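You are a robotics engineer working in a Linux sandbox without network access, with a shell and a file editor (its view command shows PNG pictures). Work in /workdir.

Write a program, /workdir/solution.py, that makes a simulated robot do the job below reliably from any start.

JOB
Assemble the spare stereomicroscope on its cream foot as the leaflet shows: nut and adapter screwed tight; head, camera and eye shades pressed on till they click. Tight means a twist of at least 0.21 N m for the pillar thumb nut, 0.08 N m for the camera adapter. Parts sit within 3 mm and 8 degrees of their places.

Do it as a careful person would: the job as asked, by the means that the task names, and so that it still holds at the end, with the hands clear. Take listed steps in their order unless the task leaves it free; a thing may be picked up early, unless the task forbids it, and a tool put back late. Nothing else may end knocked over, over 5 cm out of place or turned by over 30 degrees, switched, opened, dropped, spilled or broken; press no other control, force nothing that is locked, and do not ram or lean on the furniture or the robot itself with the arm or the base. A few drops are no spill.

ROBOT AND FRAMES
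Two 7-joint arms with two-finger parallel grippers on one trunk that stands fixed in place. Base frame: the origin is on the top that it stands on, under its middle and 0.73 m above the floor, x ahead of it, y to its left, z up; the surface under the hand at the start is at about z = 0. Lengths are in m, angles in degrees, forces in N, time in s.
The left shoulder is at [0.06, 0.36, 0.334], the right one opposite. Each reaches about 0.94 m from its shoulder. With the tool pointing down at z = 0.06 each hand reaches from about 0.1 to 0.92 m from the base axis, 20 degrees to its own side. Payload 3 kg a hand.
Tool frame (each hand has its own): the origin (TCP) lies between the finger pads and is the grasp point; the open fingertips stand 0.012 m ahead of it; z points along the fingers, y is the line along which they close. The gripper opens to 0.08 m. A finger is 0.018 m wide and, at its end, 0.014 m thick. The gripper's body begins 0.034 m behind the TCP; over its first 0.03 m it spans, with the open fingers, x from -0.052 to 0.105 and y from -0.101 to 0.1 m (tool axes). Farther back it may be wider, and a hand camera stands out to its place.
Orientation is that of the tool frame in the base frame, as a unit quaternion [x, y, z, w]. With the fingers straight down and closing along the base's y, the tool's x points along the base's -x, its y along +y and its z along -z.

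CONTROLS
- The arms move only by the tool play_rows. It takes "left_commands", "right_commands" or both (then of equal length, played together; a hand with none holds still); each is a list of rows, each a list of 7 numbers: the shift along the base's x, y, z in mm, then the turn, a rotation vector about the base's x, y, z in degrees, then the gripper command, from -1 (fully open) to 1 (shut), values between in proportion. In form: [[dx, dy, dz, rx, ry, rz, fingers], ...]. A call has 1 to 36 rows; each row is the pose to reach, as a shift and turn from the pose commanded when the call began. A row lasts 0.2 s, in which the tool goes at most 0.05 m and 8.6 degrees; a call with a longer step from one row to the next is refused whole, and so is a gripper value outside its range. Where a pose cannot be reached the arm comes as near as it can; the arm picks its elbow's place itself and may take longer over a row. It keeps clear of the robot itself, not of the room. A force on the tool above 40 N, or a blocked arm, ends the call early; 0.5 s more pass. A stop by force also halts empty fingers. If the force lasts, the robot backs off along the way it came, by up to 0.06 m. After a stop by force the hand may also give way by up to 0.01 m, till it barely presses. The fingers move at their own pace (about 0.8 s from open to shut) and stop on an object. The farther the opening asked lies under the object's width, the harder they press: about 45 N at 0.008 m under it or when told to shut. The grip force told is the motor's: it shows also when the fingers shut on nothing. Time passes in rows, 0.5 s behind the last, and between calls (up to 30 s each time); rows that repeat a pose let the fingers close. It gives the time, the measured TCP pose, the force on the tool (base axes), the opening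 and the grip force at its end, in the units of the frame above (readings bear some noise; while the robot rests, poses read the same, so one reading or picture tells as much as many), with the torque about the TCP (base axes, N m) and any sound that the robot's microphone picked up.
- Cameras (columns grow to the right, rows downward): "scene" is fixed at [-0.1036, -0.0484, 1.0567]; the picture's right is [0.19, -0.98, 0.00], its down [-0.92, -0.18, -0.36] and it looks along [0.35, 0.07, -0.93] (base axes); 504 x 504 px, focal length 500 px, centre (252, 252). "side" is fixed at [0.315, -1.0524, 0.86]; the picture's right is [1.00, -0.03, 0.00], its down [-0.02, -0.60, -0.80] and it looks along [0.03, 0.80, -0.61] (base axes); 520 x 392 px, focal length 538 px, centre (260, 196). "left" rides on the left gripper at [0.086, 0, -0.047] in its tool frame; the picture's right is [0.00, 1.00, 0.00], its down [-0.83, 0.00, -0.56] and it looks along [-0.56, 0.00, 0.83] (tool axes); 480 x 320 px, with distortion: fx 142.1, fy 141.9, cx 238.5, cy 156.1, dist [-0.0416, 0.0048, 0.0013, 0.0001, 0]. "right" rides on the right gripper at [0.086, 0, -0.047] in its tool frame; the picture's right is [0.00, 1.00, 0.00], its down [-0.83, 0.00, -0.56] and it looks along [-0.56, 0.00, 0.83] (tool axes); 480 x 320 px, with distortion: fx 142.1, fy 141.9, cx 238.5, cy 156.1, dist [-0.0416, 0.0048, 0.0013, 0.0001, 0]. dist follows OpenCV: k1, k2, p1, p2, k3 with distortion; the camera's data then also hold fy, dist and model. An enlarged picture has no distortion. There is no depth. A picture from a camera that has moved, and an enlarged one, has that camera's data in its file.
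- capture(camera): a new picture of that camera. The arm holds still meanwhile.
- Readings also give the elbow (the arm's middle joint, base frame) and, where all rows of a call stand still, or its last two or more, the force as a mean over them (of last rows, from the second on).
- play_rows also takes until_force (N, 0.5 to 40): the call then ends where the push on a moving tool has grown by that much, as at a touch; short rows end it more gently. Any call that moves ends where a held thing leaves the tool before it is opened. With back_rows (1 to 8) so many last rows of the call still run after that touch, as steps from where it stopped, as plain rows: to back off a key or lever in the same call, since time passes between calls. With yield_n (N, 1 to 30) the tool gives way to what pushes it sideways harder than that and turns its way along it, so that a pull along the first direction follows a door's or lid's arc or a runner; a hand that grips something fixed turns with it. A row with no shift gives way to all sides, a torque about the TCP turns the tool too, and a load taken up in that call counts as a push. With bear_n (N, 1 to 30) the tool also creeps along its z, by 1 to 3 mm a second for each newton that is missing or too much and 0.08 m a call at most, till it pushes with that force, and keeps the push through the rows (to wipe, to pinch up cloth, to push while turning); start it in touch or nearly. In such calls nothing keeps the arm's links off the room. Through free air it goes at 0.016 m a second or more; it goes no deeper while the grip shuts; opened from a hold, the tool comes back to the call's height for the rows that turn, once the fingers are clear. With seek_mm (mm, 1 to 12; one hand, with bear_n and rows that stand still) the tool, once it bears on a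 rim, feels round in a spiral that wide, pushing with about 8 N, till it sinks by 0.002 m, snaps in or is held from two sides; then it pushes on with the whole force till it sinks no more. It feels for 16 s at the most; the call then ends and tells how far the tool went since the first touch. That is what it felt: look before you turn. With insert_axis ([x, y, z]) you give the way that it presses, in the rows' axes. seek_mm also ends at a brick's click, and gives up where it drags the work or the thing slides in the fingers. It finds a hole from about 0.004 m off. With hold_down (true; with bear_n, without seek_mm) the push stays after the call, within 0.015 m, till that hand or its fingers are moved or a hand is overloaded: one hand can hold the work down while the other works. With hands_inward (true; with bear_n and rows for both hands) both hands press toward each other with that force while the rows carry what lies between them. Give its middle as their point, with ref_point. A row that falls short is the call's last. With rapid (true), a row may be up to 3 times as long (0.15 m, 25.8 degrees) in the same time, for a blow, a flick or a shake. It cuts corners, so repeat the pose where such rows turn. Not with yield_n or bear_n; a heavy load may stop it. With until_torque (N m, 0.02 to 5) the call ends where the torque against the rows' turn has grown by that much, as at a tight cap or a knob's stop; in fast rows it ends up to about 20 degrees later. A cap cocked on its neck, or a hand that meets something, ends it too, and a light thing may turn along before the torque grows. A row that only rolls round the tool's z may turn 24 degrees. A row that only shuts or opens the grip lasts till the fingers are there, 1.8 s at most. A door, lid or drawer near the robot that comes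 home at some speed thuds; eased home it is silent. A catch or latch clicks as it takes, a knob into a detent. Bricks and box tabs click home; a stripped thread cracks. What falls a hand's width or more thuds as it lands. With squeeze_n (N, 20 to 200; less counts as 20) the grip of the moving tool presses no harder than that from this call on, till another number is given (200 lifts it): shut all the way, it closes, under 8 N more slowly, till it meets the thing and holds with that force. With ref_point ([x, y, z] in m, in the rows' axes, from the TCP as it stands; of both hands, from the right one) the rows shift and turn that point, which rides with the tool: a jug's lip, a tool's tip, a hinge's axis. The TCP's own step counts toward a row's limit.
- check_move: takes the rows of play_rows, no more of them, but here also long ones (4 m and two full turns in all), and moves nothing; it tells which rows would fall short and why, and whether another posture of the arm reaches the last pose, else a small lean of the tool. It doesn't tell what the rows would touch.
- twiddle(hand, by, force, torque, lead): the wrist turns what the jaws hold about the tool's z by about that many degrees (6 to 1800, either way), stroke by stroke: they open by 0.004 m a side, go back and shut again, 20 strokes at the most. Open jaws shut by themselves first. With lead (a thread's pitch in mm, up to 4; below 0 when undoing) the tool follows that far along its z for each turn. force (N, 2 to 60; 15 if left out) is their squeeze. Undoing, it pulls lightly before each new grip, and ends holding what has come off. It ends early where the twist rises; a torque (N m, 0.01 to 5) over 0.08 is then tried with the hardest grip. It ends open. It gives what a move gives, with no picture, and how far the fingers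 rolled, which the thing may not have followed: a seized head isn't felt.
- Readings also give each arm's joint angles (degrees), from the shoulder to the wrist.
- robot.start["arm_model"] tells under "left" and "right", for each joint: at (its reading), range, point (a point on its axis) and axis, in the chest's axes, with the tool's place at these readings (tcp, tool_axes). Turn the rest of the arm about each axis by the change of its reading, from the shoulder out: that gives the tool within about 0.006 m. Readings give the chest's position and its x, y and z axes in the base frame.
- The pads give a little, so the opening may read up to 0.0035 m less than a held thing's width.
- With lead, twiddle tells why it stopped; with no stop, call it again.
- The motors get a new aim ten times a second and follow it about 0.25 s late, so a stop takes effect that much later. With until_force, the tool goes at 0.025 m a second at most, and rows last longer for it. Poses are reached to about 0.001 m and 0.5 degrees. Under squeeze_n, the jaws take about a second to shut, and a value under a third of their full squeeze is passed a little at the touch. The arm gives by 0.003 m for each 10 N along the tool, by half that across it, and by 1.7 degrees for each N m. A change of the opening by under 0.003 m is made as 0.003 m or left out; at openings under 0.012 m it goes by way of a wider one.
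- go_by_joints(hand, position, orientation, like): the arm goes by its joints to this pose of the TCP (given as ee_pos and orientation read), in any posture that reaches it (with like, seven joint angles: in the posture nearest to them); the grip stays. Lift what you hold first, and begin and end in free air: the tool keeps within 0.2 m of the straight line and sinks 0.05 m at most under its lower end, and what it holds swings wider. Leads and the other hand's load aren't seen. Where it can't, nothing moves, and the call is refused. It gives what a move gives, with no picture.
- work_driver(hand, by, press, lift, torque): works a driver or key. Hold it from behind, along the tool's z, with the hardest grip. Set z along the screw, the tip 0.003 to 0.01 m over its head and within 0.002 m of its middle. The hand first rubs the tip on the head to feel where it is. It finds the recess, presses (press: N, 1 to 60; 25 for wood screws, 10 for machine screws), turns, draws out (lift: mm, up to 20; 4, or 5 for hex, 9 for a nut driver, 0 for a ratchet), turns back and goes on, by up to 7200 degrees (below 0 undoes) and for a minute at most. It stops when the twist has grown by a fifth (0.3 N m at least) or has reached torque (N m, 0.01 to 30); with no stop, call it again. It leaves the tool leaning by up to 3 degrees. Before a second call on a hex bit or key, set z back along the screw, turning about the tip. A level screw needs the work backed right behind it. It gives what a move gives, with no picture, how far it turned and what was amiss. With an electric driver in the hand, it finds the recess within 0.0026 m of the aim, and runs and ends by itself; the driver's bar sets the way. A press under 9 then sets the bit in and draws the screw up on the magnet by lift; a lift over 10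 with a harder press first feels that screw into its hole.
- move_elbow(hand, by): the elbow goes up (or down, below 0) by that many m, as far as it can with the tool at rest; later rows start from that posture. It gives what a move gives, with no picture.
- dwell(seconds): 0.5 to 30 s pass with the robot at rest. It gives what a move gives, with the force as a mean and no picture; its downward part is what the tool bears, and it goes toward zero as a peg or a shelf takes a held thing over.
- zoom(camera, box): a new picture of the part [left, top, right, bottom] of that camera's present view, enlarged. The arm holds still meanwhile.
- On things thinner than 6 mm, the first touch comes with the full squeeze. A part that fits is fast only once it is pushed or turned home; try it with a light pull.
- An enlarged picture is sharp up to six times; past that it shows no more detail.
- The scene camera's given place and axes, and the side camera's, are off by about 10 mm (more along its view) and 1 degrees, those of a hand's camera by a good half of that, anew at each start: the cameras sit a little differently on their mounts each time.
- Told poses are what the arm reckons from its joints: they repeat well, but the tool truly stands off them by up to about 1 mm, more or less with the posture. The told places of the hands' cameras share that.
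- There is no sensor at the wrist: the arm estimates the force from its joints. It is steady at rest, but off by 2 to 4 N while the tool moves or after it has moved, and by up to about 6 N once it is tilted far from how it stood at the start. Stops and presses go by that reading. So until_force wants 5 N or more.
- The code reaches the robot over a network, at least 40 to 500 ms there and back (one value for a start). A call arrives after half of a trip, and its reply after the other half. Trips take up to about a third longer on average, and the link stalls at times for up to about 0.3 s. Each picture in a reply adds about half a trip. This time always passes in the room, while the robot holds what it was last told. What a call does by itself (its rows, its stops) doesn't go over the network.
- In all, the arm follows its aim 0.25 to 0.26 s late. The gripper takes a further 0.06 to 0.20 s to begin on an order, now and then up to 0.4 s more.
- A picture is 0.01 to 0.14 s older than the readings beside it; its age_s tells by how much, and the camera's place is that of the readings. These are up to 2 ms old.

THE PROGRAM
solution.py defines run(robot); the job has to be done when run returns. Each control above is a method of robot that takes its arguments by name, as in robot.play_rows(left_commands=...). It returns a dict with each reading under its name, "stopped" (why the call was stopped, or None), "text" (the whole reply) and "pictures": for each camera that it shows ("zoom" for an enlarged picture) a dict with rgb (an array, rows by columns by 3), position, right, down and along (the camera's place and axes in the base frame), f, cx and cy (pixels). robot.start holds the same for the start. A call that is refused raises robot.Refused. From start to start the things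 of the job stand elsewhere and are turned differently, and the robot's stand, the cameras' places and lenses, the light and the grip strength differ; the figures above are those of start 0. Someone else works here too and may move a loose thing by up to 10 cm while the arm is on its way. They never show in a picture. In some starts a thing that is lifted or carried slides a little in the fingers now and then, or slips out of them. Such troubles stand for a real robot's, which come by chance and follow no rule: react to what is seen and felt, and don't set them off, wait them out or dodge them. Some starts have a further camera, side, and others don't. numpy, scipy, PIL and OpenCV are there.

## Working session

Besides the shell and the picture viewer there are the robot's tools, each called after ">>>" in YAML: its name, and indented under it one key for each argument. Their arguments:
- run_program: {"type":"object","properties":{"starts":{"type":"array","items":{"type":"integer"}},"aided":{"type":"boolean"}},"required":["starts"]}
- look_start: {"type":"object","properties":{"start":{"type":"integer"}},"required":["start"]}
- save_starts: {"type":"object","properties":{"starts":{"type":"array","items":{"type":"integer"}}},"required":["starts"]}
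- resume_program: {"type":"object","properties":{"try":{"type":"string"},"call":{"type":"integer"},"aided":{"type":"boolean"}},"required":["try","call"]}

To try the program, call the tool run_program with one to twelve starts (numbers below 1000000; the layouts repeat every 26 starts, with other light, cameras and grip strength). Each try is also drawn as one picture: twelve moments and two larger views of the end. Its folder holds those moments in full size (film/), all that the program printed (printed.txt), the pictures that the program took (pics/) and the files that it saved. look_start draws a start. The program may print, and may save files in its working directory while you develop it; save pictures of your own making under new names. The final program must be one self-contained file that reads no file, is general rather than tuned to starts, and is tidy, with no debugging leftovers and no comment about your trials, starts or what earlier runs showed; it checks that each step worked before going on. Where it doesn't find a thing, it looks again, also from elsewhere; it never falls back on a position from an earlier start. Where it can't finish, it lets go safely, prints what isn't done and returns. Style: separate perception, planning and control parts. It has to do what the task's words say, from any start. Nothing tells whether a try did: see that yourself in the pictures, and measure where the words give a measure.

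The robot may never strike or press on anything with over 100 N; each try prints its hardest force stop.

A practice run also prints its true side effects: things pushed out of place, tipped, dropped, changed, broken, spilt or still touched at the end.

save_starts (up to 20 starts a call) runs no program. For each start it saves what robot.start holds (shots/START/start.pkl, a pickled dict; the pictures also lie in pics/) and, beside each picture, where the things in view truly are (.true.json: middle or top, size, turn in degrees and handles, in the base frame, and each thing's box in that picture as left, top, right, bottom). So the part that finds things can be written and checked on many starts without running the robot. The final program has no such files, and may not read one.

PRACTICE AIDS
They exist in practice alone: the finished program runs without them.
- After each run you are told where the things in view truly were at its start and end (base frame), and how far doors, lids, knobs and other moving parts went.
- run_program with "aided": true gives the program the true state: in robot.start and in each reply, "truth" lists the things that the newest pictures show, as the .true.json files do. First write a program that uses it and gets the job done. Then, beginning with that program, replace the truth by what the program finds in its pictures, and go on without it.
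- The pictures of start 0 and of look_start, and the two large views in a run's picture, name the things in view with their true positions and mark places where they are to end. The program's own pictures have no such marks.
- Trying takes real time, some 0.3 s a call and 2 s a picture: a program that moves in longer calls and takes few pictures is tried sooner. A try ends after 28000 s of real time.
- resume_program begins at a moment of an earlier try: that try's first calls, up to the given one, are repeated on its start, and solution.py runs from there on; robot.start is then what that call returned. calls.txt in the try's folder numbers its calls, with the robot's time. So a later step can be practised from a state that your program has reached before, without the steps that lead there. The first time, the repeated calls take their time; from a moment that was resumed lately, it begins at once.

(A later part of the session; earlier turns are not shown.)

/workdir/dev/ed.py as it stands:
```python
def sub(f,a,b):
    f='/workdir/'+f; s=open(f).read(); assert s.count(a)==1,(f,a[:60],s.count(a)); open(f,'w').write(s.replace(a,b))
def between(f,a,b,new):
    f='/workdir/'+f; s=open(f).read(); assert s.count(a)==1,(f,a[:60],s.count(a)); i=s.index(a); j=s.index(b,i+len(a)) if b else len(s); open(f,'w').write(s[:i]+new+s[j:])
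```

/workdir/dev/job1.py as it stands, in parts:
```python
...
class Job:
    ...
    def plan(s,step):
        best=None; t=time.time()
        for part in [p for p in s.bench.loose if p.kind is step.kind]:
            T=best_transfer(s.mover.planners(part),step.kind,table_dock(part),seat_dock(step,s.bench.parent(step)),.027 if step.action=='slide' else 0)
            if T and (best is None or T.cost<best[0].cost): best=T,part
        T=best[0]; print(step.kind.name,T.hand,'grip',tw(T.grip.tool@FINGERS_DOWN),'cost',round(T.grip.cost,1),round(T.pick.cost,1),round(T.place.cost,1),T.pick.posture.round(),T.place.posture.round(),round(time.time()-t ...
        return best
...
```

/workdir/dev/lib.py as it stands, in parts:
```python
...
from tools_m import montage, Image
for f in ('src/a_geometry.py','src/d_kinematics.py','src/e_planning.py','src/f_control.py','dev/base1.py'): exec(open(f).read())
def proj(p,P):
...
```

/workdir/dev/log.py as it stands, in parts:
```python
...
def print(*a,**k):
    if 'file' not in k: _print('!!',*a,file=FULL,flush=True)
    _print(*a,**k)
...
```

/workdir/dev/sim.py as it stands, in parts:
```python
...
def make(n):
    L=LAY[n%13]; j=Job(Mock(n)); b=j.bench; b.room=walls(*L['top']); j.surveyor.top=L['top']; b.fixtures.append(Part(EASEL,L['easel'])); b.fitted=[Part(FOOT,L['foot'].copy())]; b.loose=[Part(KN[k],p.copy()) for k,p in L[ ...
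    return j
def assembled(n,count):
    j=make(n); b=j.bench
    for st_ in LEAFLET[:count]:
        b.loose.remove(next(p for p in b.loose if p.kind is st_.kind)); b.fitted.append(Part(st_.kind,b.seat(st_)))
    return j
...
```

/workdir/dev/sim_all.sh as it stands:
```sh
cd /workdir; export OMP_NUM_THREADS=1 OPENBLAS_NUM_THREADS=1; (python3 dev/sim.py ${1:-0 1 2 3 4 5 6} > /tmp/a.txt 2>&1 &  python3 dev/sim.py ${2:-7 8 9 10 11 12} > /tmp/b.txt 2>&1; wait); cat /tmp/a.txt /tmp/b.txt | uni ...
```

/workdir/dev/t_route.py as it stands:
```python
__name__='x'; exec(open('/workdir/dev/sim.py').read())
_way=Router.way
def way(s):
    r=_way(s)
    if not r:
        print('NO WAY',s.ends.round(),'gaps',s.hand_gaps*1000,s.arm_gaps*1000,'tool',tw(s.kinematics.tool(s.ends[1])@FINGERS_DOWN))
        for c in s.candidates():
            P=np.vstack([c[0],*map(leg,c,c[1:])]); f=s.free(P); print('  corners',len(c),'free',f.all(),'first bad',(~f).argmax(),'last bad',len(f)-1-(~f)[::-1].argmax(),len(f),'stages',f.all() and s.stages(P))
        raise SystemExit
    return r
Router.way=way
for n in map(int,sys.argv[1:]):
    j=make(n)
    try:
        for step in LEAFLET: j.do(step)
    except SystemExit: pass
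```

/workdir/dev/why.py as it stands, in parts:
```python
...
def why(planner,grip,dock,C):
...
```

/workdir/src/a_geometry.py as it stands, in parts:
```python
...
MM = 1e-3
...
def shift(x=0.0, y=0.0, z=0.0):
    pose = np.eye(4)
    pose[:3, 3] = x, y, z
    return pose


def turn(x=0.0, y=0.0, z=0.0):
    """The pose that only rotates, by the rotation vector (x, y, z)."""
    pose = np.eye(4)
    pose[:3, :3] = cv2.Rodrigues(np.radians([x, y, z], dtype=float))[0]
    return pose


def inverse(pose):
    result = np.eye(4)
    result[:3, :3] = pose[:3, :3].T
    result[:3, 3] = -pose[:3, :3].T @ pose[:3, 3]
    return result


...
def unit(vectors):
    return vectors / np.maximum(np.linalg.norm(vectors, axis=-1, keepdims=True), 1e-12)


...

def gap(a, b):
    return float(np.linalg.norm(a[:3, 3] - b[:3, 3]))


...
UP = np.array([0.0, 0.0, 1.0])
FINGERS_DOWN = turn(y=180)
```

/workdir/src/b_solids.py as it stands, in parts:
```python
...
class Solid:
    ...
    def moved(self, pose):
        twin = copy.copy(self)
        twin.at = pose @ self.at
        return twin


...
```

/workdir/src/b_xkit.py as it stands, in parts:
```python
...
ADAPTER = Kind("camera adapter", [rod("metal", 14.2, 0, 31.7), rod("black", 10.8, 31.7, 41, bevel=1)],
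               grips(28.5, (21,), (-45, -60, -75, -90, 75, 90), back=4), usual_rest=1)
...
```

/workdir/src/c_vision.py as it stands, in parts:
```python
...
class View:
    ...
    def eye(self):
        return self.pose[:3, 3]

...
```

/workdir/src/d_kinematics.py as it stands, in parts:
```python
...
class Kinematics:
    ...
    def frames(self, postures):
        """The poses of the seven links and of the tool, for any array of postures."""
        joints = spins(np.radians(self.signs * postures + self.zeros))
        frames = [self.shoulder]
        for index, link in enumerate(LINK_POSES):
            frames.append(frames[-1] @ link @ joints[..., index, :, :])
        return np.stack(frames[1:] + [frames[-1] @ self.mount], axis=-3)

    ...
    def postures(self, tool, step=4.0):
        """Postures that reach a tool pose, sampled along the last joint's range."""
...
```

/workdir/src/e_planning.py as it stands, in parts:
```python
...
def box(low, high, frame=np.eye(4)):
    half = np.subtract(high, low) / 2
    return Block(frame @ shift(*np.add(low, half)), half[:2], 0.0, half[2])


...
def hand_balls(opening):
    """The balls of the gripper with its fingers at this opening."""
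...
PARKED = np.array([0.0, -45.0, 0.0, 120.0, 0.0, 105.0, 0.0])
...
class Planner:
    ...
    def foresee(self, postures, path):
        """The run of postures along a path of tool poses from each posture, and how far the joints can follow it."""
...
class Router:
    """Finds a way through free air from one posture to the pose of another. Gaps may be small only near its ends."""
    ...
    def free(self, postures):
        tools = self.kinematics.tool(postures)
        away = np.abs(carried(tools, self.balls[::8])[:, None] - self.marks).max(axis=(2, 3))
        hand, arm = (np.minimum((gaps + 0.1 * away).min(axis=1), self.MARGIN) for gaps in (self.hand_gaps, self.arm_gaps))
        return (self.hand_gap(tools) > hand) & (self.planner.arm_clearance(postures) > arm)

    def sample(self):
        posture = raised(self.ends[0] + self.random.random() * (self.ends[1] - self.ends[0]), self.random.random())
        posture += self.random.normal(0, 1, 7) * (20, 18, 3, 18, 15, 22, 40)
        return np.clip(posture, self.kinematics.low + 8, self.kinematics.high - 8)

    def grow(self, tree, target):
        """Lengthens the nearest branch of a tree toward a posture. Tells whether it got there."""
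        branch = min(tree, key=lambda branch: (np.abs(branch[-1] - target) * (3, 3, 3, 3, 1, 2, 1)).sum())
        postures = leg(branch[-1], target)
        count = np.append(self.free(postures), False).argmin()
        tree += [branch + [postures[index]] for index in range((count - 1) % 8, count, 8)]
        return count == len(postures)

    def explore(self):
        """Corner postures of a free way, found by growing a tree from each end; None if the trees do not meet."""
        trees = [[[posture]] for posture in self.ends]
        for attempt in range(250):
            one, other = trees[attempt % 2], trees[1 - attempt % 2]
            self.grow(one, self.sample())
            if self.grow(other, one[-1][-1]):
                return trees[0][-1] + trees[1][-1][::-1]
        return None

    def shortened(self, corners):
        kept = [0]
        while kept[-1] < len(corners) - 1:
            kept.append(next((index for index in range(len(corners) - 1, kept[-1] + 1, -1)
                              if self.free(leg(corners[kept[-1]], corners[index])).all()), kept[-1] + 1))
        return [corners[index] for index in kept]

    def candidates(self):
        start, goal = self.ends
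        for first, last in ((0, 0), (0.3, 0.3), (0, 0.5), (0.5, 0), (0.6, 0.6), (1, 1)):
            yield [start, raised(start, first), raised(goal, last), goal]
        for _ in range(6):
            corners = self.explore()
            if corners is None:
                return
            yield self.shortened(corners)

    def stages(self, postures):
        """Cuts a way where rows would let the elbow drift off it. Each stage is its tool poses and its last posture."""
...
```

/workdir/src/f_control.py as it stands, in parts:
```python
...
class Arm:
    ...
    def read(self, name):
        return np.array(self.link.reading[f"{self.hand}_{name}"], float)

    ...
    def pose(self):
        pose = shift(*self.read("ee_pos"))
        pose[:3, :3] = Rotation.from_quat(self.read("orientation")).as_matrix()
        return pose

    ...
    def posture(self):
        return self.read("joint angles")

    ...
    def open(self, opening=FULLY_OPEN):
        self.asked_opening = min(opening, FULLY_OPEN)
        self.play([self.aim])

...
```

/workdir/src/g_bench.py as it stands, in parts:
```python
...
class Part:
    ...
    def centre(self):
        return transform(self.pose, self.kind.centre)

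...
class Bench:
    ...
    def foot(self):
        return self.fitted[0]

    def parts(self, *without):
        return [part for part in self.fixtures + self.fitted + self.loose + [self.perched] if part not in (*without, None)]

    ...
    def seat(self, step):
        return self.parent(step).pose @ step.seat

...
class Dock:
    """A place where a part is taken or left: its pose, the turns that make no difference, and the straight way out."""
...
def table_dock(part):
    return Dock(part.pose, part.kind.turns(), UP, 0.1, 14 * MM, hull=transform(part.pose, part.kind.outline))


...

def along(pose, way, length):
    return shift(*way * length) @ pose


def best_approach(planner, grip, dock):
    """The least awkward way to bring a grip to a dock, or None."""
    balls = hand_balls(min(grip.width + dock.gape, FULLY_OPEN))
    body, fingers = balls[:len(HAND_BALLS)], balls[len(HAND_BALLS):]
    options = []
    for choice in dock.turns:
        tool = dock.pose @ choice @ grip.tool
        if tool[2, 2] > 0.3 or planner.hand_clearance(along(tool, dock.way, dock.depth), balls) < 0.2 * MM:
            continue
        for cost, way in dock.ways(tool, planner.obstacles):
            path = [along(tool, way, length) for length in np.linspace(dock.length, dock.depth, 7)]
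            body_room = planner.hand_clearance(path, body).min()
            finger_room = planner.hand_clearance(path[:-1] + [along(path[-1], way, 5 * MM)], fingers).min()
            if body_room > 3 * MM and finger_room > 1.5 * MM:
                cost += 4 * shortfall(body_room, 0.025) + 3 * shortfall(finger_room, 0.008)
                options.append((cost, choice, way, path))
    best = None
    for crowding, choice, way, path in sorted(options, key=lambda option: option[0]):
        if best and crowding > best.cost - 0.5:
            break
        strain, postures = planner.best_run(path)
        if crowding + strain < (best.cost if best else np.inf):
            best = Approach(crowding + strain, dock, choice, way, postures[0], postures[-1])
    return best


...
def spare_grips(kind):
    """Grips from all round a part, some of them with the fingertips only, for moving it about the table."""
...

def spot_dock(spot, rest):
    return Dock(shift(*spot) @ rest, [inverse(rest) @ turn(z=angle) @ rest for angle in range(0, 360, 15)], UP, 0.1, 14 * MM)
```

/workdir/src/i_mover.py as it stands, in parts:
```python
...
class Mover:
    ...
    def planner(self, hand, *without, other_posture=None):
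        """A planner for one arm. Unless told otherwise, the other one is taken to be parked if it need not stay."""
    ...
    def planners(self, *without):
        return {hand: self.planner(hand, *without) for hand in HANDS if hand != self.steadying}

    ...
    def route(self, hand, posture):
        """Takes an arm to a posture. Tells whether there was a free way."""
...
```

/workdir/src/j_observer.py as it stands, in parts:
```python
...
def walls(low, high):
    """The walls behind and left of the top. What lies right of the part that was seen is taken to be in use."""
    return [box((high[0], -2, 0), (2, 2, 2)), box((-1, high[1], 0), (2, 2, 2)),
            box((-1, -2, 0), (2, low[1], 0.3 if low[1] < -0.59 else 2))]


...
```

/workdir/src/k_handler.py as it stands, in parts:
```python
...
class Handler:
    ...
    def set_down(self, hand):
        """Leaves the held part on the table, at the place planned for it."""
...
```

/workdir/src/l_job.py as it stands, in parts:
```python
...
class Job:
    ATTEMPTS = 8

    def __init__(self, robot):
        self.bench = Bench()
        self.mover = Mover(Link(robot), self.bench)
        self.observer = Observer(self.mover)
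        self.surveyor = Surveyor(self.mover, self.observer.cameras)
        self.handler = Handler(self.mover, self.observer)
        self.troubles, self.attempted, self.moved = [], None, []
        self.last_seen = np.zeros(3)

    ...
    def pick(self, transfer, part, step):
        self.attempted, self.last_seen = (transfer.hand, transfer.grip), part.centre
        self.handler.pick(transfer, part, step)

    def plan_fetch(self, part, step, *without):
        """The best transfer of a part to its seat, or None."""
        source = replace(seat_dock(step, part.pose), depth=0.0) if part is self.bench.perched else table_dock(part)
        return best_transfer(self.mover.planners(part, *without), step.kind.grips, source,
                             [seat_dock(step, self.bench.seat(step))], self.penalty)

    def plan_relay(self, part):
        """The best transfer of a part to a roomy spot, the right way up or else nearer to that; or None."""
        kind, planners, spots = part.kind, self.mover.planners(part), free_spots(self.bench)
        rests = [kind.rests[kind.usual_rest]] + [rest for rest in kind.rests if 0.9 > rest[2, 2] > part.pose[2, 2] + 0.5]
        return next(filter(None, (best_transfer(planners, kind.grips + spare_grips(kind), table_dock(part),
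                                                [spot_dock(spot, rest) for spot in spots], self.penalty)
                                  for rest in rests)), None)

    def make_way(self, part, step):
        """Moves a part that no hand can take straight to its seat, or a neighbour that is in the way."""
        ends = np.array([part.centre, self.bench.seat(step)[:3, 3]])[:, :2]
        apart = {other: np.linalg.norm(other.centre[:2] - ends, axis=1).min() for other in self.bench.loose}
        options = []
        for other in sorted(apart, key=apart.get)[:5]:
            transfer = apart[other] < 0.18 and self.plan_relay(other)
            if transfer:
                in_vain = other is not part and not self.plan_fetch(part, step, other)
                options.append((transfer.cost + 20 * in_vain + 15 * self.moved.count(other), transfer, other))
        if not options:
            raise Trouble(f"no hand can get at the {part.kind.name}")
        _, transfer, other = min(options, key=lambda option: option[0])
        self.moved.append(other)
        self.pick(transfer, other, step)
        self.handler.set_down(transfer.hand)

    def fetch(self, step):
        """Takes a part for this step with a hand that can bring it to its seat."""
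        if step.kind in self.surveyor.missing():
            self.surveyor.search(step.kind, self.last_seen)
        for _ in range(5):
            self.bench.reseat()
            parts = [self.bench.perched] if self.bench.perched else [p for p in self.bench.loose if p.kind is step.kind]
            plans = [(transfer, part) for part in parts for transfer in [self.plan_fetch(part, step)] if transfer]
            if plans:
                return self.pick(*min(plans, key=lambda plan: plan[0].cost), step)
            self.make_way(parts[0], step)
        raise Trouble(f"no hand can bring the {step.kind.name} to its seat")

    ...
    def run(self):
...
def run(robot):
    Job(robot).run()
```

```bash
cd /workdir && sed -i "s/'stages',f.all() and s.stages(P))/'stages',bool(f.all() and s.stages(P)))/" dev/t_route.py && python3 - <<'E'
exec(open('dev/ed.py').read())
between('src/e_planning.py','    def explore(self):','    def shortened','''    def seedling(self, posture):
        """A tree whose branches lead straight away from a posture: up, ahead, and back along the fingers."""
        tool, tree = self.kinematics.tool(posture), [[posture]]
        for way in (UP, unit(UP + (1, 0, 0)), np.array([1, 0, 0]), -tool[:3, 2]):
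            path = [along(tool, way, length) for length in np.arange(0.02, 0.25, 0.02)]
            (run,), (count,) = self.planner.foresee(posture[None], path)
            count = min(count, np.append(self.free(run), False).argmin())
            tree += [[posture, *run[:end]] for end in range(count, 0, -4)]
        return tree

    def explore(self):
        """Corner postures of a free way, found by growing a tree from each end; None if the trees do not meet."""
        trees = [self.seedling(posture) for posture in self.ends]
        for attempt in range(250):
            one, other = trees[attempt % 2], trees[1 - attempt % 2]
            self.grow(one, self.sample())
            if self.grow(other, one[-1][-1]):
                return trees[0][-1] + trees[1][-1][::-1]
        return None

''')
sub('src/e_planning.py','''        for _ in range(6):
            corners = self.explore()
            if corners is None:
                return
            yield self.shortened(corners)''','''        for corners in filter(None, (self.explore() for _ in range(5))):
            yield self.shortened(corners)''')
sub('src/g_bench.py','''def along(pose, way, length):
    return shift(*way * length) @ pose


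''','')
sub('src/a_geometry.py','''def gap(a, b):''','''def along(pose, way, length):
    return shift(*way * length) @ pose


def gap(a, b):''')
sub('src/l_job.py','''            if plans:
                return self.pick(*min(plans, key=lambda plan: plan[0].cost), step)
            self.make_way(parts[0], step)''','''            transfer, part = min(plans, key=lambda plan: plan[0].cost, default=(None, parts[0]))
            if (transfer and transfer.cost < self.AWKWARD) or not self.make_way(part, step, transfer is None):
                if transfer is None:
                    break
                return self.pick(transfer, part, step)''')
between('src/l_job.py','    def make_way','    def fetch','''    def make_way(self, part, step, needs_must):
        """Moves a part that is hard to take straight to its seat, or a neighbour in the way. Tells whether it did."""
        ends = np.array([part.centre, self.bench.seat(step)[:3, 3]])[:, :2]
        apart = {other: np.linalg.norm(other.centre[:2] - ends, axis=1).min() for other in self.bench.loose}
        options = []
        for other in sorted(apart, key=apart.get)[:5]:
            transfer = apart[other] < 0.18 and self.plan_relay(other)
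            if transfer:
                after = other is part or self.plan_fetch(part, step, other)
                in_vain = not after or (other is not part and after.cost > self.AWKWARD)
                options.append((transfer.cost + 20 * in_vain + 15 * self.moved.count(other), transfer, other))
        cost, transfer, other = min(options, key=lambda option: option[0], default=(np.inf, None, None))
        if cost >= (np.inf if needs_must else self.AWKWARD):
            return False
        self.moved.append(other)
        self.pick(transfer, other, step)
        self.handler.set_down(transfer.hand)
        return True

''')
sub('src/l_job.py','    ATTEMPTS = 8\n','    ATTEMPTS = 8\n    AWKWARD = 11        # the cost of a transfer from which it is worth making way for a better one\n')
E
bash dev/sim_all.sh
```

```text
0 stageR2 stageL1 stageR3 stop R3 focusL1 pillaR1 focusR2 focusL3 lightL0 zoom L2 zoom L1 binocL0 camerL5 HOLDR1/38/90 camerR1 eyepiL0 eyepiL1 eye sL1 eye sL2 resets 57 rows 2068 16 s
1 stageR6 stageR2 stageR2 stop L4 focusR2 pillaR2 focusR2 focusR2 lightL0 zoom L2 zoom L2 binocL0 camerR7 HOLDL2/-38/90 camerR3 eyepiL0 eyepiR0 eye sR1 eye sL2 resets 79 rows 2097 21 s
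2 stageR1 stageL2 stageL11r stageL3 stop R4 focusL2 pillaL1 focusL2 focusL3 lightL1 zoom L2 zoom R2 binocL1 camerR6 HOLDR2/38/90 camerL0 eyepiL1 eyepiR1 eye sR1 eye sR1 resets 77 rows 2108 30 s
3 stageR1 stageR2 stageL4 stop R4 focusL1 pillaR0 focusL2 focusR9r focusL1 lightL0 zoom L2 zoom R1 binocL1 camerL5 HOLDL2/-38/90 camerL6 eyepiL1 eyepiL2 eye sR1 eye sL2 resets 79 rows 2402 25 s
4 stageL1 stageR1 stageL1 stop R3 focusR4 pillaR5 focusL5 focusR4 lightR1 zoom L1 zoom L7 binocL2 camerL7r camerL5 HOLDR2/-38/90 camerR0 eyepiL0 eyepiL5 eye sR2 eye sR2 resets 78 rows 2379 32 s
5 stageR5 stageL1 stageL2 stop L3 focusR1 pillaR0 focusL2 focusR12r focusR3 lightL2 zoom L0 zoom R1 binocR8r binocR1 camerR5 HOLDR2/38/90 camerL0 eyepiL2 eyepiR3 eye sL0 eye sL4 resets 73 rows 2235 37 s
camera adapter: the left arm has no free way
6 stageR1 stageR2 stageR1 stop L3 focusR1 pillaR0 focusR3 focusR5 lightL0 zoom L3 zoom R0 eyepiL1r binocL1 camerL12 camerL17 camerL22 FAIL:camera adapter camerL0 eyepiL1 eyepiR2 eye sL0 eye sR0 resets 75 rows 2079 79 s
7 zoom L0r stageL11 stageR4 binocR2r stageL9 stop R3 focusL1 pillaL0 focusL1 focusL4 lightL1 zoom L1 zoom L4 binocR1 camerL5 HOLDL1/-38/90 camerL0 eyepiR0 eyepiR0 eye sR1 eye sR1 resets 82 rows 2281 31 s
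8 stageR4 stageL2 stageR2 stop R4 focusR1 pillaR1 focusL1 focusL3 lightR0 zoom L0 zoom L5 binocL0 camerR11r camerR3 HOLDL2/-38/90 camerL0 eyepiL0 eyepiR2 eye sL1 eye sL4 resets 71 rows 2376 29 s
9 stageR2 stageL6 stageR3r stageR1 stop R4 focusL1 pillaL1 focusR1 focusR1 lightL3 zoom L0 zoom R6 binocL1 camerL6 HOLDL1/-38/90 camerL3 eyepiL1 eyepiR2 eye sR1 eye sR0 resets 85 rows 2163 20 s
10 stageL2 stageL2 stageR2 stop R4 focusR1 pillaL0 focusR3 focusR2 lightR1 zoom L0 zoom L0 binocL1 camerR10 HOLDL4/-38/90 camerL2 eyepiL1 eyepiL4 eye sR1 eye sR4 resets 80 rows 1979 24 s
11 stageR1 stageR3 stageR4r stageR3 stop R4 focusL1 pillaR0 focusR1 focusR3 lightR0 zoom L2 zoom L1 binocR1 camerL6 HOLDL2/-38/90 camerL1 eyepiL0 eyepiL3 eye sR1 eye sL7 resets 79 rows 2548 37 s
12 stageL2 stageR2 stageR3 stop L3 focusR2 pillaR2 focusL4 focusL2 lightR1 zoom L0 zoom L1 binocL1 camerR7 HOLDR1/38/90 camerL2 eyepiR0 eyepiR2 eye sR0 eye sR0 resets 65 rows 2138 19 s
```

```bash
cd /workdir && python3 - <<'E'
exec(open('dev/ed.py').read())
sub('src/l_job.py','def make_way(self, part, step, needs_must):\n        """Moves a part that is hard to take straight to its seat, or a neighbour in the way. Tells whether it did."""','def make_way(self, part, step, limit):\n        """Moves a part that is hard to take straight to its seat, or a neighbour in the way, if that costs less than\n        `limit`. Tells whether it did."""')
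sub('src/l_job.py','if cost >= (np.inf if needs_must else self.AWKWARD):','if cost >= limit:')
sub('src/l_job.py','''            if (transfer and transfer.cost < self.AWKWARD) or not self.make_way(part, step, transfer is None):
''','''            cost = transfer.cost if transfer else np.inf
            if cost < self.AWKWARD or not self.make_way(part, step, cost - 4):
''')
sub('src/j_observer.py','''    """The walls behind and left of the top. What lies right of the part that was seen is taken to be in use."""
    return [box((high[0], -2, 0), (2, 2, 2)), box((-1, high[1], 0), (2, 2, 2)),''','''    """The walls behind and left of the top. What lies right of the part that was seen is taken to be in use, and
    no arm is to reach round the back of the camera's pole."""
    return [box((high[0], -2, 0), (2, 2, 2)), box((-1, high[1], 0), (2, 2, 2)), box((-1, -0.01, 0), (-0.15, 0.01, 2)),
            box((-0.15, -0.01, 0), (-0.05, 0.01, 0.5)),''')
E
bash dev/sim_all.sh "6 2" "7 11"
```

```text
camera adapter: the left arm has no free way
6 stageR1 stageR2 stageR1 stop L3 focusR1 pillaR0 focusR3 focusR5 lightL0 zoom L3 zoom R0 eyepiL1r binocL1 camerL20r camerL25r camerL30r FAIL:camera adapter camerL0 eyepiL1 eyepiR2 eye sL0 eye sR0 resets 75 rows 2079 79 s
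2 stageR1 stageL2 stageL12 stop R4 focusL2 pillaL1 focusL2 focusL3 lightL1 zoom L2 zoom R2 binocL1 camerR6 HOLDR2/38/90 camerL0 eyepiL1 eyepiR1 eye sR1 eye sR1 resets 77 rows 2024 29 s
7 zoom L0r stageL11 stageR4 binocR2r stageL9 stop R3 focusL1 pillaL0 focusL1 focusL4 lightL1 zoom L1 zoom L4 binocR1 camerL5 HOLDL1/-38/90 camerL0 eyepiR0 eyepiR0 eye sR1 eye sR1 resets 82 rows 2281 30 s
11 stageR1 stageR3 stageR4r stageR3 stop R4 focusL1 pillaR0 focusR1 focusR3 lightR0 zoom L2 zoom L1 binocR1 camerL6 HOLDL2/-38/90 camerL1 eyepiL0 eyepiL3 eye sR1 eye sL7 resets 79 rows 2548 36 s
```

```bash
cd /workdir && cat > dev/t_x.py <<'E'
import sys; sys.argv=sys.argv[:1]
exec(open('/workdir/dev/why.py').read())
j=make(6); b=j.bench
part=next(p for p in b.loose if p.kind is ADAPTER); print(part.centre*1000,part.pose[:3,2])
for h,pl in j.mover.planners(part).items():
    C=Counter(); best=[]
    for g in spare_grips(ADAPTER):
        why(pl,g,table_dock(part),C); a=best_approach(pl,g,table_dock(part))
        if a: best.append((round(a.cost+g.cost,1),a.posture.round(),tw(part.pose@a.turn@g.tool@FINGERS_DOWN)))
    print(h,C); [print(x) for x in sorted(best,key=lambda x:x[0])[:3]]
E
export OMP_NUM_THREADS=1; python3 dev/t_x.py
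```

```text
[  51.51 -107.97   14.07] [-0.7  -0.72 -0.  ]
left Counter({'finger': 3056, 'body': 1120, 'arm': 72, 'OK': 16, 'odd': 14})
(np.float64(9.9), array([ 58.,  44.,  49., 108., -47.,  99.,  -3.]), array([  48.8, -110.7,   17.3,   57.7,   24.4, -123.8]))
(np.float64(10.7), array([ 57.,  44.,  50., 109., -47.,  99.,  -3.]), array([  51.5, -107.9,   21.9,   57.7,   24.4, -123.8]))
(np.float64(10.8), array([ 58.,  44.,  50., 107., -47., 100.,  -3.]), array([  46.2, -113.5,   20.5,   57.7,   24.4, -123.8]))
right Counter({'finger': 3056, 'body': 1118, 'arm': 59, 'follow': 24, 'OK': 12, 'slack': 5, 'noIK': 2, 'odd': 2})
(np.float64(11.7), array([-146.,   64.,  -78.,  157., -147.,  -24.,   53.]), array([  41.7, -114.5,   23.4,   62.6,    7.8, -116.9]))
(np.float64(13.2), array([  33.,  -66.,  100.,  158., -143.,  -23.,   47.]), array([  46.8, -108.7,   24.7,   62.6,    7.8, -116.9]))
(np.float64(14.8), array([-145.,   65.,  -79.,  158., -147.,  -25.,   53.]), array([  38.4, -116.6,   26.5,   62.6,    7.8, -116.9]))
```

```bash
cd /workdir && cat > dev/t_x.py <<'E'
import sys; sys.argv=sys.argv[:1]
exec(open('/workdir/dev/why.py').read())
for count in (0,4,5,12):
    j=assembled(6,count); b=j.bench
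    part=next(p for p in b.loose if p.kind is ADAPTER)
    T=j.plan_relay(part); print(count,tw(b.foot.pose),T and (T.hand,round(T.cost,1),round(T.pick.cost,1),T.pick.posture.round(),T.pick.way.round(1),tw(part.pose@T.pick.turn@T.grip.tool@FINGERS_DOWN),j.mover.route(T.hand,T.pick.posture)))
E
export OMP_NUM_THREADS=1; python3 dev/t_x.py
```

```text
0 [343.   55.6   0.    0.    0.  -95.5] ('left', np.float64(16.7), np.float64(10.5), array([  30.,   64.,   79.,  118.,  -67.,   99., -173.]), array([0., 0., 1.]), array([  42.6, -117.1,   24.1,   12. ,  -28.4,   44.7]), False)
4 [343.   55.6   0.    0.    0.  -95.5] ('left', np.float64(19.5), np.float64(10.5), array([  30.,   64.,   79.,  118.,  -67.,   99., -173.]), array([0., 0., 1.]), array([  42.6, -117.1,   24.1,   12. ,  -28.4,   44.7]), False)
5 [343.   55.6   0.    0.    0.  -95.5] ('left', np.float64(18.9), np.float64(10.5), array([  30.,   64.,   79.,  118.,  -67.,   99., -173.]), array([0., 0., 1.]), array([  42.6, -117.1,   24.1,   12. ,  -28.4,   44.7]), False)
12 [343.   55.6   0.    0.    0.  -95.5] ('left', np.float64(19.8), np.float64(10.5), array([  30.,   64.,   79.,  118.,  -67.,   99., -173.]), array([0., 0., 1.]), array([  42.6, -117.1,   24.1,   12. ,  -28.4,   44.7]), False)
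```

```bash
cd /workdir && python3 - <<'E'
exec(open('dev/ed.py').read())
between('src/g_bench.py','def spot_dock',None,'''def spot_dock(spot, kind, rest):
    turns = [inverse(rest) @ turn(z=angle) @ rest @ own for angle in range(0, 360, 15)
             for own in (kind.turns(180) if abs(rest[2, 2]) < 0.9 else [np.eye(4)])]
    return Dock(shift(*spot) @ rest, turns, UP, 0.1, 14 * MM)
''')
sub('src/l_job.py','spot_dock(spot, rest)','spot_dock(spot, kind, rest)')
E
cat > dev/t_x.py <<'E'
import sys; sys.argv=sys.argv[:1]
exec(open('/workdir/dev/why.py').read())
j=assembled(6,0); b=j.bench
pl=j.mover.planner('left'); q=np.array([  30.,   64.,   79.,  118.,  -67.,   99., -173.])
print(pl.kinematics.low,pl.kinematics.high)
s=Router(pl,PARKED,q,hand_balls(.042)); print(s.hand_gaps,s.arm_gaps,[len(x) for x in s.seedling(q)])
for c in s.candidates():
    P=np.vstack([c[0],*map(leg,c,c[1:])]); f=s.free(P); print('  corners',len(c),'free',f.all(),'first bad',(~f).argmax(),'last bad',len(f)-1-(~f)[::-1].argmax(),len(f),'stages',bool(f.all() and s.stages(P)))
print(pl.kinematics.frames(q)[:,:3,3]*1000)
E
export OMP_NUM_THREADS=1; python3 dev/t_x.py
```

```text
[-164.  -99. -164.    6. -164.  -33. -209.] [164.  99. 164. 174. 164. 179. 119.]
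[0.06 0.02] [ 0.05 -0.  ] [1, 2, 2]
  corners 4 free False first bad 54 last bad 68 73 stages False
  corners 4 free False first bad 55 last bad 83 85 stages False
  corners 4 free False first bad 55 last bad 86 88 stages False
  corners 4 free False first bad 60 last bad 74 79 stages False
  corners 4 free False first bad 63 last bad 96 98 stages False
  corners 4 free False first bad 69 last bad 114 116 stages False
[[  60.1   360.2   334.  ]
 [  60.1   360.2   334.  ]
 [ 306.07  218.19  472.53]
 [ 271.55  144.61  458.38]
 [  29.87 -144.07  346.49]
 [  29.87 -144.07  346.49]
 [ -30.71 -190.43  302.61]
 [  41.97 -116.    123.65]]
```

```bash
cd /workdir && python3 - <<'E'
exec(open('dev/ed.py').read())
sub('src/g_bench.py','''        if crowding + strain < (best.cost if best else np.inf):
            best''','''        if crowding + strain < (best.cost if best else np.inf) and (
                strain < 3 or max(map(len, Router(planner, PARKED, postures[0], balls).seedling(postures[0]))) > 5):
            best''')
E
bash dev/sim_all.sh
```

```text
0 stageR2 stageL1 stageR3 stop R3 focusL1 pillaR1 focusR2 focusL3 lightL0 zoom L2 zoom L1 binocL0 camerL5 HOLDR1/38/90 camerR1 eyepiL0 eyepiL1 eye sL1 eye sL2 resets 57 rows 2068 17 s
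1 stageR6 stageR2 stageR2 stop L4 focusR2 pillaR2 focusR2 focusR2 lightL0 zoom L2 zoom L2 binocL0 camerR7 HOLDL2/-38/90 camerR3 eyepiL0 eyepiR0 eye sR1 eye sL2 resets 79 rows 2097 18 s
2 stageR1 stageL2 stageL12 stop R4 focusL2 pillaL1 focusL2 focusL3 lightL1 zoom L2 zoom R2 binocL1 camerR6 HOLDR2/38/90 camerL0 eyepiL1 eyepiR1 eye sR1 eye sR1 resets 77 rows 2024 23 s
3 stageR1 stageR2 stageL4 stop R4 focusL1 pillaR0 focusL2 focusR9r focusL1 lightL0 zoom L2 zoom R1 binocL1 camerL5 HOLDL2/-38/90 camerL6 eyepiL1 eyepiL2 eye sR1 eye sL2 resets 79 rows 2402 23 s
4 stageL1 stageR1 stageL1 stop R3 focusR4 pillaR5 focusL5 focusR4 lightR1 zoom L1 zoom L7 binocL2 camerL7r camerL5 HOLDR2/-38/90 camerR0 eyepiL0 eyepiL5 eye sR2 eye sR2 resets 78 rows 2411 27 s
5 stageR5 stageL1 stageL2 stop L3 focusR1 pillaR0 focusL2 focusR12r focusR3 lightL2 zoom L0 zoom R1 binocL7r binocL0 camerR5 HOLDR2/38/90 camerL0 eyepiL2 eyepiR3 eye sL0 eye sL4 resets 78 rows 2266 31 s
camera adapter: no hand can bring the camera adapter to its seat
6 stageR1 stageR2 stageR1 stop L3 focusR1 pillaR0 focusR3 focusR5 lightL0 zoom L3 zoom R0 eyepiL1r binocL1 FAIL:camera adapter camerL0 eyepiL1 eyepiR2 eye sL0 eye sR0 resets 75 rows 2079 43 s
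7 zoom L0r stageL11 stageR4 binocR2r stageL9 stop R3 focusL1 pillaL0 focusL1 focusL4 lightL1 zoom L1 zoom L4 binocR1 camerL5 HOLDL1/-38/90 camerL0 eyepiR0 eyepiR0 eye sR1 eye sR1 resets 82 rows 2281 31 s
8 stageR4 stageL2 stageR2 stop R4 focusR1 pillaR1 focusL1 focusL3 lightR0 zoom L0 zoom L5 binocL0 camerR11r camerR3 HOLDL2/-38/90 camerL0 eyepiL0 eyepiR2 eye sL1 eye sL4 resets 71 rows 2376 25 s
9 stageR2 stageL6 stageR3r stageR1 stop R4 focusL1 pillaL1 focusR1 focusR1 lightL3 zoom L0 zoom R6 binocL1 camerL6 HOLDL1/-38/90 camerL3 eyepiL1 eyepiR2 eye sR1 eye sR0 resets 85 rows 2163 16 s
10 stageL2 stageL2 stageR2 stop R4 focusR1 pillaL0 focusR3 focusR2 lightR1 zoom L0 zoom L0 binocL1 camerR10 HOLDL4/-38/90 camerL2 eyepiL1 eyepiL4 eye sR1 eye sR4 resets 80 rows 1979 22 s
11 stageR1 stageR3 stageR4r stageR3 stop R4 focusL1 pillaR0 focusR1 focusR3 lightR0 zoom L2 zoom L1 binocR1 camerL6 HOLDL2/-38/90 camerL1 eyepiL0 eyepiL3 eye sR1 eye sL7 resets 79 rows 2548 35 s
12 stageL2 stageR2 stageR3 stop L3 focusR2 pillaR2 focusL4 focusL2 lightR1 zoom L0 zoom L1 binocL1 camerR7 HOLDR1/38/90 camerL2 eyepiR0 eyepiR2 eye sR0 eye sR0 resets 65 rows 2138 17 s
```

```bash
cd /workdir && ls && wc -l src/*.py dev/*.py && cat mk.sh && cat dev/sim_all.sh && cat dev/d.sh
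```

```text
dev
m.png
m2.png
mk.sh
pics
runs
shots
solution.py
src
start0
tools_m.py
    87 src/a_geometry.py
   125 src/b_solids.py
   173 src/b_xkit.py
   268 src/c_vision.py
   147 src/c_wsurvey.py
    90 src/d_kinematics.py
   301 src/e_planning.py
   126 src/f_control.py
   235 src/g_bench.py
   121 src/h_eyes.py
    93 src/i_mover.py
   222 src/j_observer.py
   174 src/k_handler.py
   171 src/l_job.py
    66 dev/ba.py
    47 dev/base0.py
    71 dev/base1.py
     6 dev/cache.py
     4 dev/ed.py
     9 dev/emb.py
     4 dev/emb_out.py
    14 dev/exp.py
    13 dev/exp1.py
    17 dev/exp_collect.py
    26 dev/exp_probe.py
    19 dev/exp_survey.py
   170 dev/job1.py
     5 dev/lib.py
    74 dev/log.py
    30 dev/mock.py
    16 dev/rect.py
    19 dev/shapes0.py
    20 dev/show.py
    70 dev/sim.py
    21 dev/stand.py
    24 dev/sv.py
    20 dev/t.py
    13 dev/t_dbg.py
    10 dev/t_easel.py
    17 dev/t_find.py
    10 dev/t_kin.py
     8 dev/t_match.py
    15 dev/t_mount.py
    17 dev/t_null.py
    25 dev/t_probe.py
    21 dev/t_probe2.py
    25 dev/t_probe3.py
    15 dev/t_room.py
    16 dev/t_route.py
     3 dev/t_spare.py
     9 dev/t_x.py
    17 dev/vis.py
    31 dev/why.py
  3350 total
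#!/bin/bash
cd /workdir; cat src/[a-l]_*.py "$@" > solution.py; python3 -m pyflakes solution.py 2>/dev/null | head; python3 -c "import runpy; runpy.run_path('solution.py')"; rm -f detail.txt
cd /workdir; export OMP_NUM_THREADS=1 OPENBLAS_NUM_THREADS=1; (python3 dev/sim.py ${1:-0 1 2 3 4 5 6} > /tmp/a.txt 2>&1 &  python3 dev/sim.py ${2:-7 8 9 10 11 12} > /tmp/b.txt 2>&1; wait); cat /tmp/a.txt /tmp/b.txt | uniq | cut -c1-260
#!/bin/bash
# d.sh run start firststep laststep [exclude regex]
f=$(ls /workdir/runs/$(printf %03d $1)_start*/detail.txt); awk -v a="$2" -v b="$3" '/^== step/{s=$3} s>=a && s<=b' $f | grep -v "^      # [0-9]* [a-z_]*  {'stops so far[^}]*}$" | grep -v "${4:-NOTHING}" | sed -E 's/ +/ /g' | cut -c1-${W:-150}
```

```bash
cd /workdir && cat src/l_job.py
```

```text
# ======================================================================================
# The job
# ======================================================================================

class Job:
    ATTEMPTS = 8
    AWKWARD = 11        # the cost of a transfer from which it is worth making way for a better one

    def __init__(self, robot):
        self.bench = Bench()
        self.mover = Mover(Link(robot), self.bench)
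        self.observer = Observer(self.mover)
        self.surveyor = Surveyor(self.mover, self.observer.cameras)
        self.handler = Handler(self.mover, self.observer)
        self.troubles, self.attempted, self.moved = [], None, []
        self.last_seen = np.zeros(3)

    def penalty(self, hand, grip):
        return sum(3 * (hand is other) + 2 * (grip is used) for other, used in self.troubles)

    def holder(self):
        return next((hand for hand, load in self.mover.loads.items() if load), None)

    def pick(self, transfer, part, step):
        self.attempted, self.last_seen = (transfer.hand, transfer.grip), part.centre
        self.handler.pick(transfer, part, step)

    def plan_fetch(self, part, step, *without):
        """The best transfer of a part to its seat, or None."""
        source = replace(seat_dock(step, part.pose), depth=0.0) if part is self.bench.perched else table_dock(part)
        return best_transfer(self.mover.planners(part, *without), step.kind.grips, source,
                             [seat_dock(step, self.bench.seat(step))], self.penalty)

    def plan_relay(self, part):
        """The best transfer of a part to a roomy spot, the right way up or else nearer to that; or None."""
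        kind, planners, spots = part.kind, self.mover.planners(part), free_spots(self.bench)
        rests = [kind.rests[kind.usual_rest]] + [rest for rest in kind.rests if 0.9 > rest[2, 2] > part.pose[2, 2] + 0.5]
        return next(filter(None, (best_transfer(planners, kind.grips + spare_grips(kind), table_dock(part),
                                                [spot_dock(spot, kind, rest) for spot in spots], self.penalty)
                                  for rest in rests)), None)

    def make_way(self, part, step, limit):
        """Moves a part that is hard to take straight to its seat, or a neighbour in the way, if that costs less than
        `limit`. Tells whether it did."""
        ends = np.array([part.centre, self.bench.seat(step)[:3, 3]])[:, :2]
        apart = {other: np.linalg.norm(other.centre[:2] - ends, axis=1).min() for other in self.bench.loose}
        options = []
        for other in sorted(apart, key=apart.get)[:5]:
            transfer = apart[other] < 0.18 and self.plan_relay(other)
            if transfer:
                after = other is part or self.plan_fetch(part, step, other)
                in_vain = not after or (other is not part and after.cost > self.AWKWARD)
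                options.append((transfer.cost + 20 * in_vain + 15 * self.moved.count(other), transfer, other))
        cost, transfer, other = min(options, key=lambda option: option[0], default=(np.inf, None, None))
        if cost >= limit:
            return False
        self.moved.append(other)
        self.pick(transfer, other, step)
        self.handler.set_down(transfer.hand)
        return True

    def fetch(self, step):
        """Takes a part for this step with a hand that can bring it to its seat."""
        if step.kind in self.surveyor.missing():
            self.surveyor.search(step.kind, self.last_seen)
        for _ in range(5):
            self.bench.reseat()
            parts = [self.bench.perched] if self.bench.perched else [p for p in self.bench.loose if p.kind is step.kind]
            plans = [(transfer, part) for part in parts for transfer in [self.plan_fetch(part, step)] if transfer]
            transfer, part = min(plans, key=lambda plan: plan[0].cost, default=(None, parts[0]))
            cost = transfer.cost if transfer else np.inf
            if cost < self.AWKWARD or not self.make_way(part, step, cost - 4):
                if transfer is None:
                    break
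                return self.pick(transfer, part, step)
        raise Trouble(f"no hand can bring the {step.kind.name} to its seat")

    def steady_head(self, step=None):
        """Takes the head from its side, so that the other hand has room to screw this step's part onto it."""
        options = steadying_options(self.mover.planners(), self.bench.find(HEAD))
        for _, hand, grip, approach in sorted(options, key=lambda option: option[0] + self.penalty(*option[1:3])):
            planner = self.mover.planner(other_hand(hand), self.bench.perched, other_posture=approach.inner)
            if step is None or best_turning(planner, step, self.bench.perched):
                self.attempted = hand, grip
                return self.handler.steady_head(hand, grip, approach)
        raise Trouble("no hand can steady the head")

    def tighten(self, step):
        """Screws the perched part down. Returns the hand that did it."""
        if step.parent is HEAD:
            self.steady_head(step)
        part, grip = self.bench.perched, SCREWING_GRIPS[step.kind]
        options = [(approach.cost + self.penalty(hand, grip), hand, approach)
                   for hand, planner in self.mover.planners(part).items()
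                   for approach in [best_turning(planner, step, part)] if approach]
        if not options:
            raise Trouble(f"no hand can turn the {step.kind.name}")
        _, hand, approach = min(options, key=lambda option: option[0])
        if not self.handler.screw(hand, approach, step):
            self.handler.inspect(hand, step)
            raise Trouble(f"the {step.kind.name} turns without getting tight")
        return hand

    def place(self, step):
        """Puts this step's part on its parent. Returns the hand that did it."""
        if not self.holder():
            self.fetch(step)
        hand = self.holder()
        self.handler.mount(hand, step)
        return hand

    def attempt(self, step):
        if step.action == "press":
            self.place(step)
            return
        if step.action != "screw":
            hand = self.place(step)
        else:
            if not self.bench.perched:
                self.handler.inspect(self.place(step), step)
            hand = self.tighten(step)
        offset = self.handler.inspect(hand, step)
        askew = abs(wrap(heading(offset), step.kind.period)) if step.kind.period else 0
        if offset[2, 3] > 2.8 * MM or max(angle_between(offset[:3, 2], UP), askew) > 6:
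            raise Trouble(f"the {step.kind.name} sits {offset[2, 3] / MM:.0f} mm high and {askew:.0f} degrees off")

    def recover(self, step):
        """Gets the hands out of their docks, and looks after a part that has left the fingers."""
        for hand, arm in self.mover.arms.items():
            load, docked = self.mover.loads[hand], self.mover.exits[hand] is not None
            if hand != self.mover.steadying:
                self.mover.withdraw(hand)
            if load and not arm.grasps(load.grip.width):
                self.mover.loads[hand], self.last_seen = None, arm.pose[:3, 3]
                if docked and gap(arm.pose, self.bench.seat(step)) < 0.2:
                    self.handler.inspect(hand, step)
        self.handler.free_head()

    def do(self, step):
        self.troubles, self.attempted, self.moved = [], None, []
        for attempt in range(self.ATTEMPTS):
            try:
                if attempt:
                    self.recover(step)
                self.attempt(step)
            except Trouble as trouble:
                print(f"{step.kind.name}: {trouble}")
                self.troubles += [self.attempted] if self.attempted else []
                self.attempted = None
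            else:
                self.bench.fitted.append(Part(step.kind, self.bench.seat(step)))
                self.bench.perched = None
                return
        raise Trouble(f"the {step.kind.name} could not be fitted")

    def run(self):
        try:
            self.surveyor.explore()
            for step in LEAFLET:
                self.do(step)
            print("The microscope is assembled.")
        except Trouble as trouble:
            print(f"Stopped: {trouble}.")
            print("Not done:", ", ".join(step.kind.name for step in LEAFLET[max(len(self.bench.fitted) - 1, 0):]))
        for hand in HANDS:
            self.mover.park(hand)


def run(robot):
    Job(robot).run()
```

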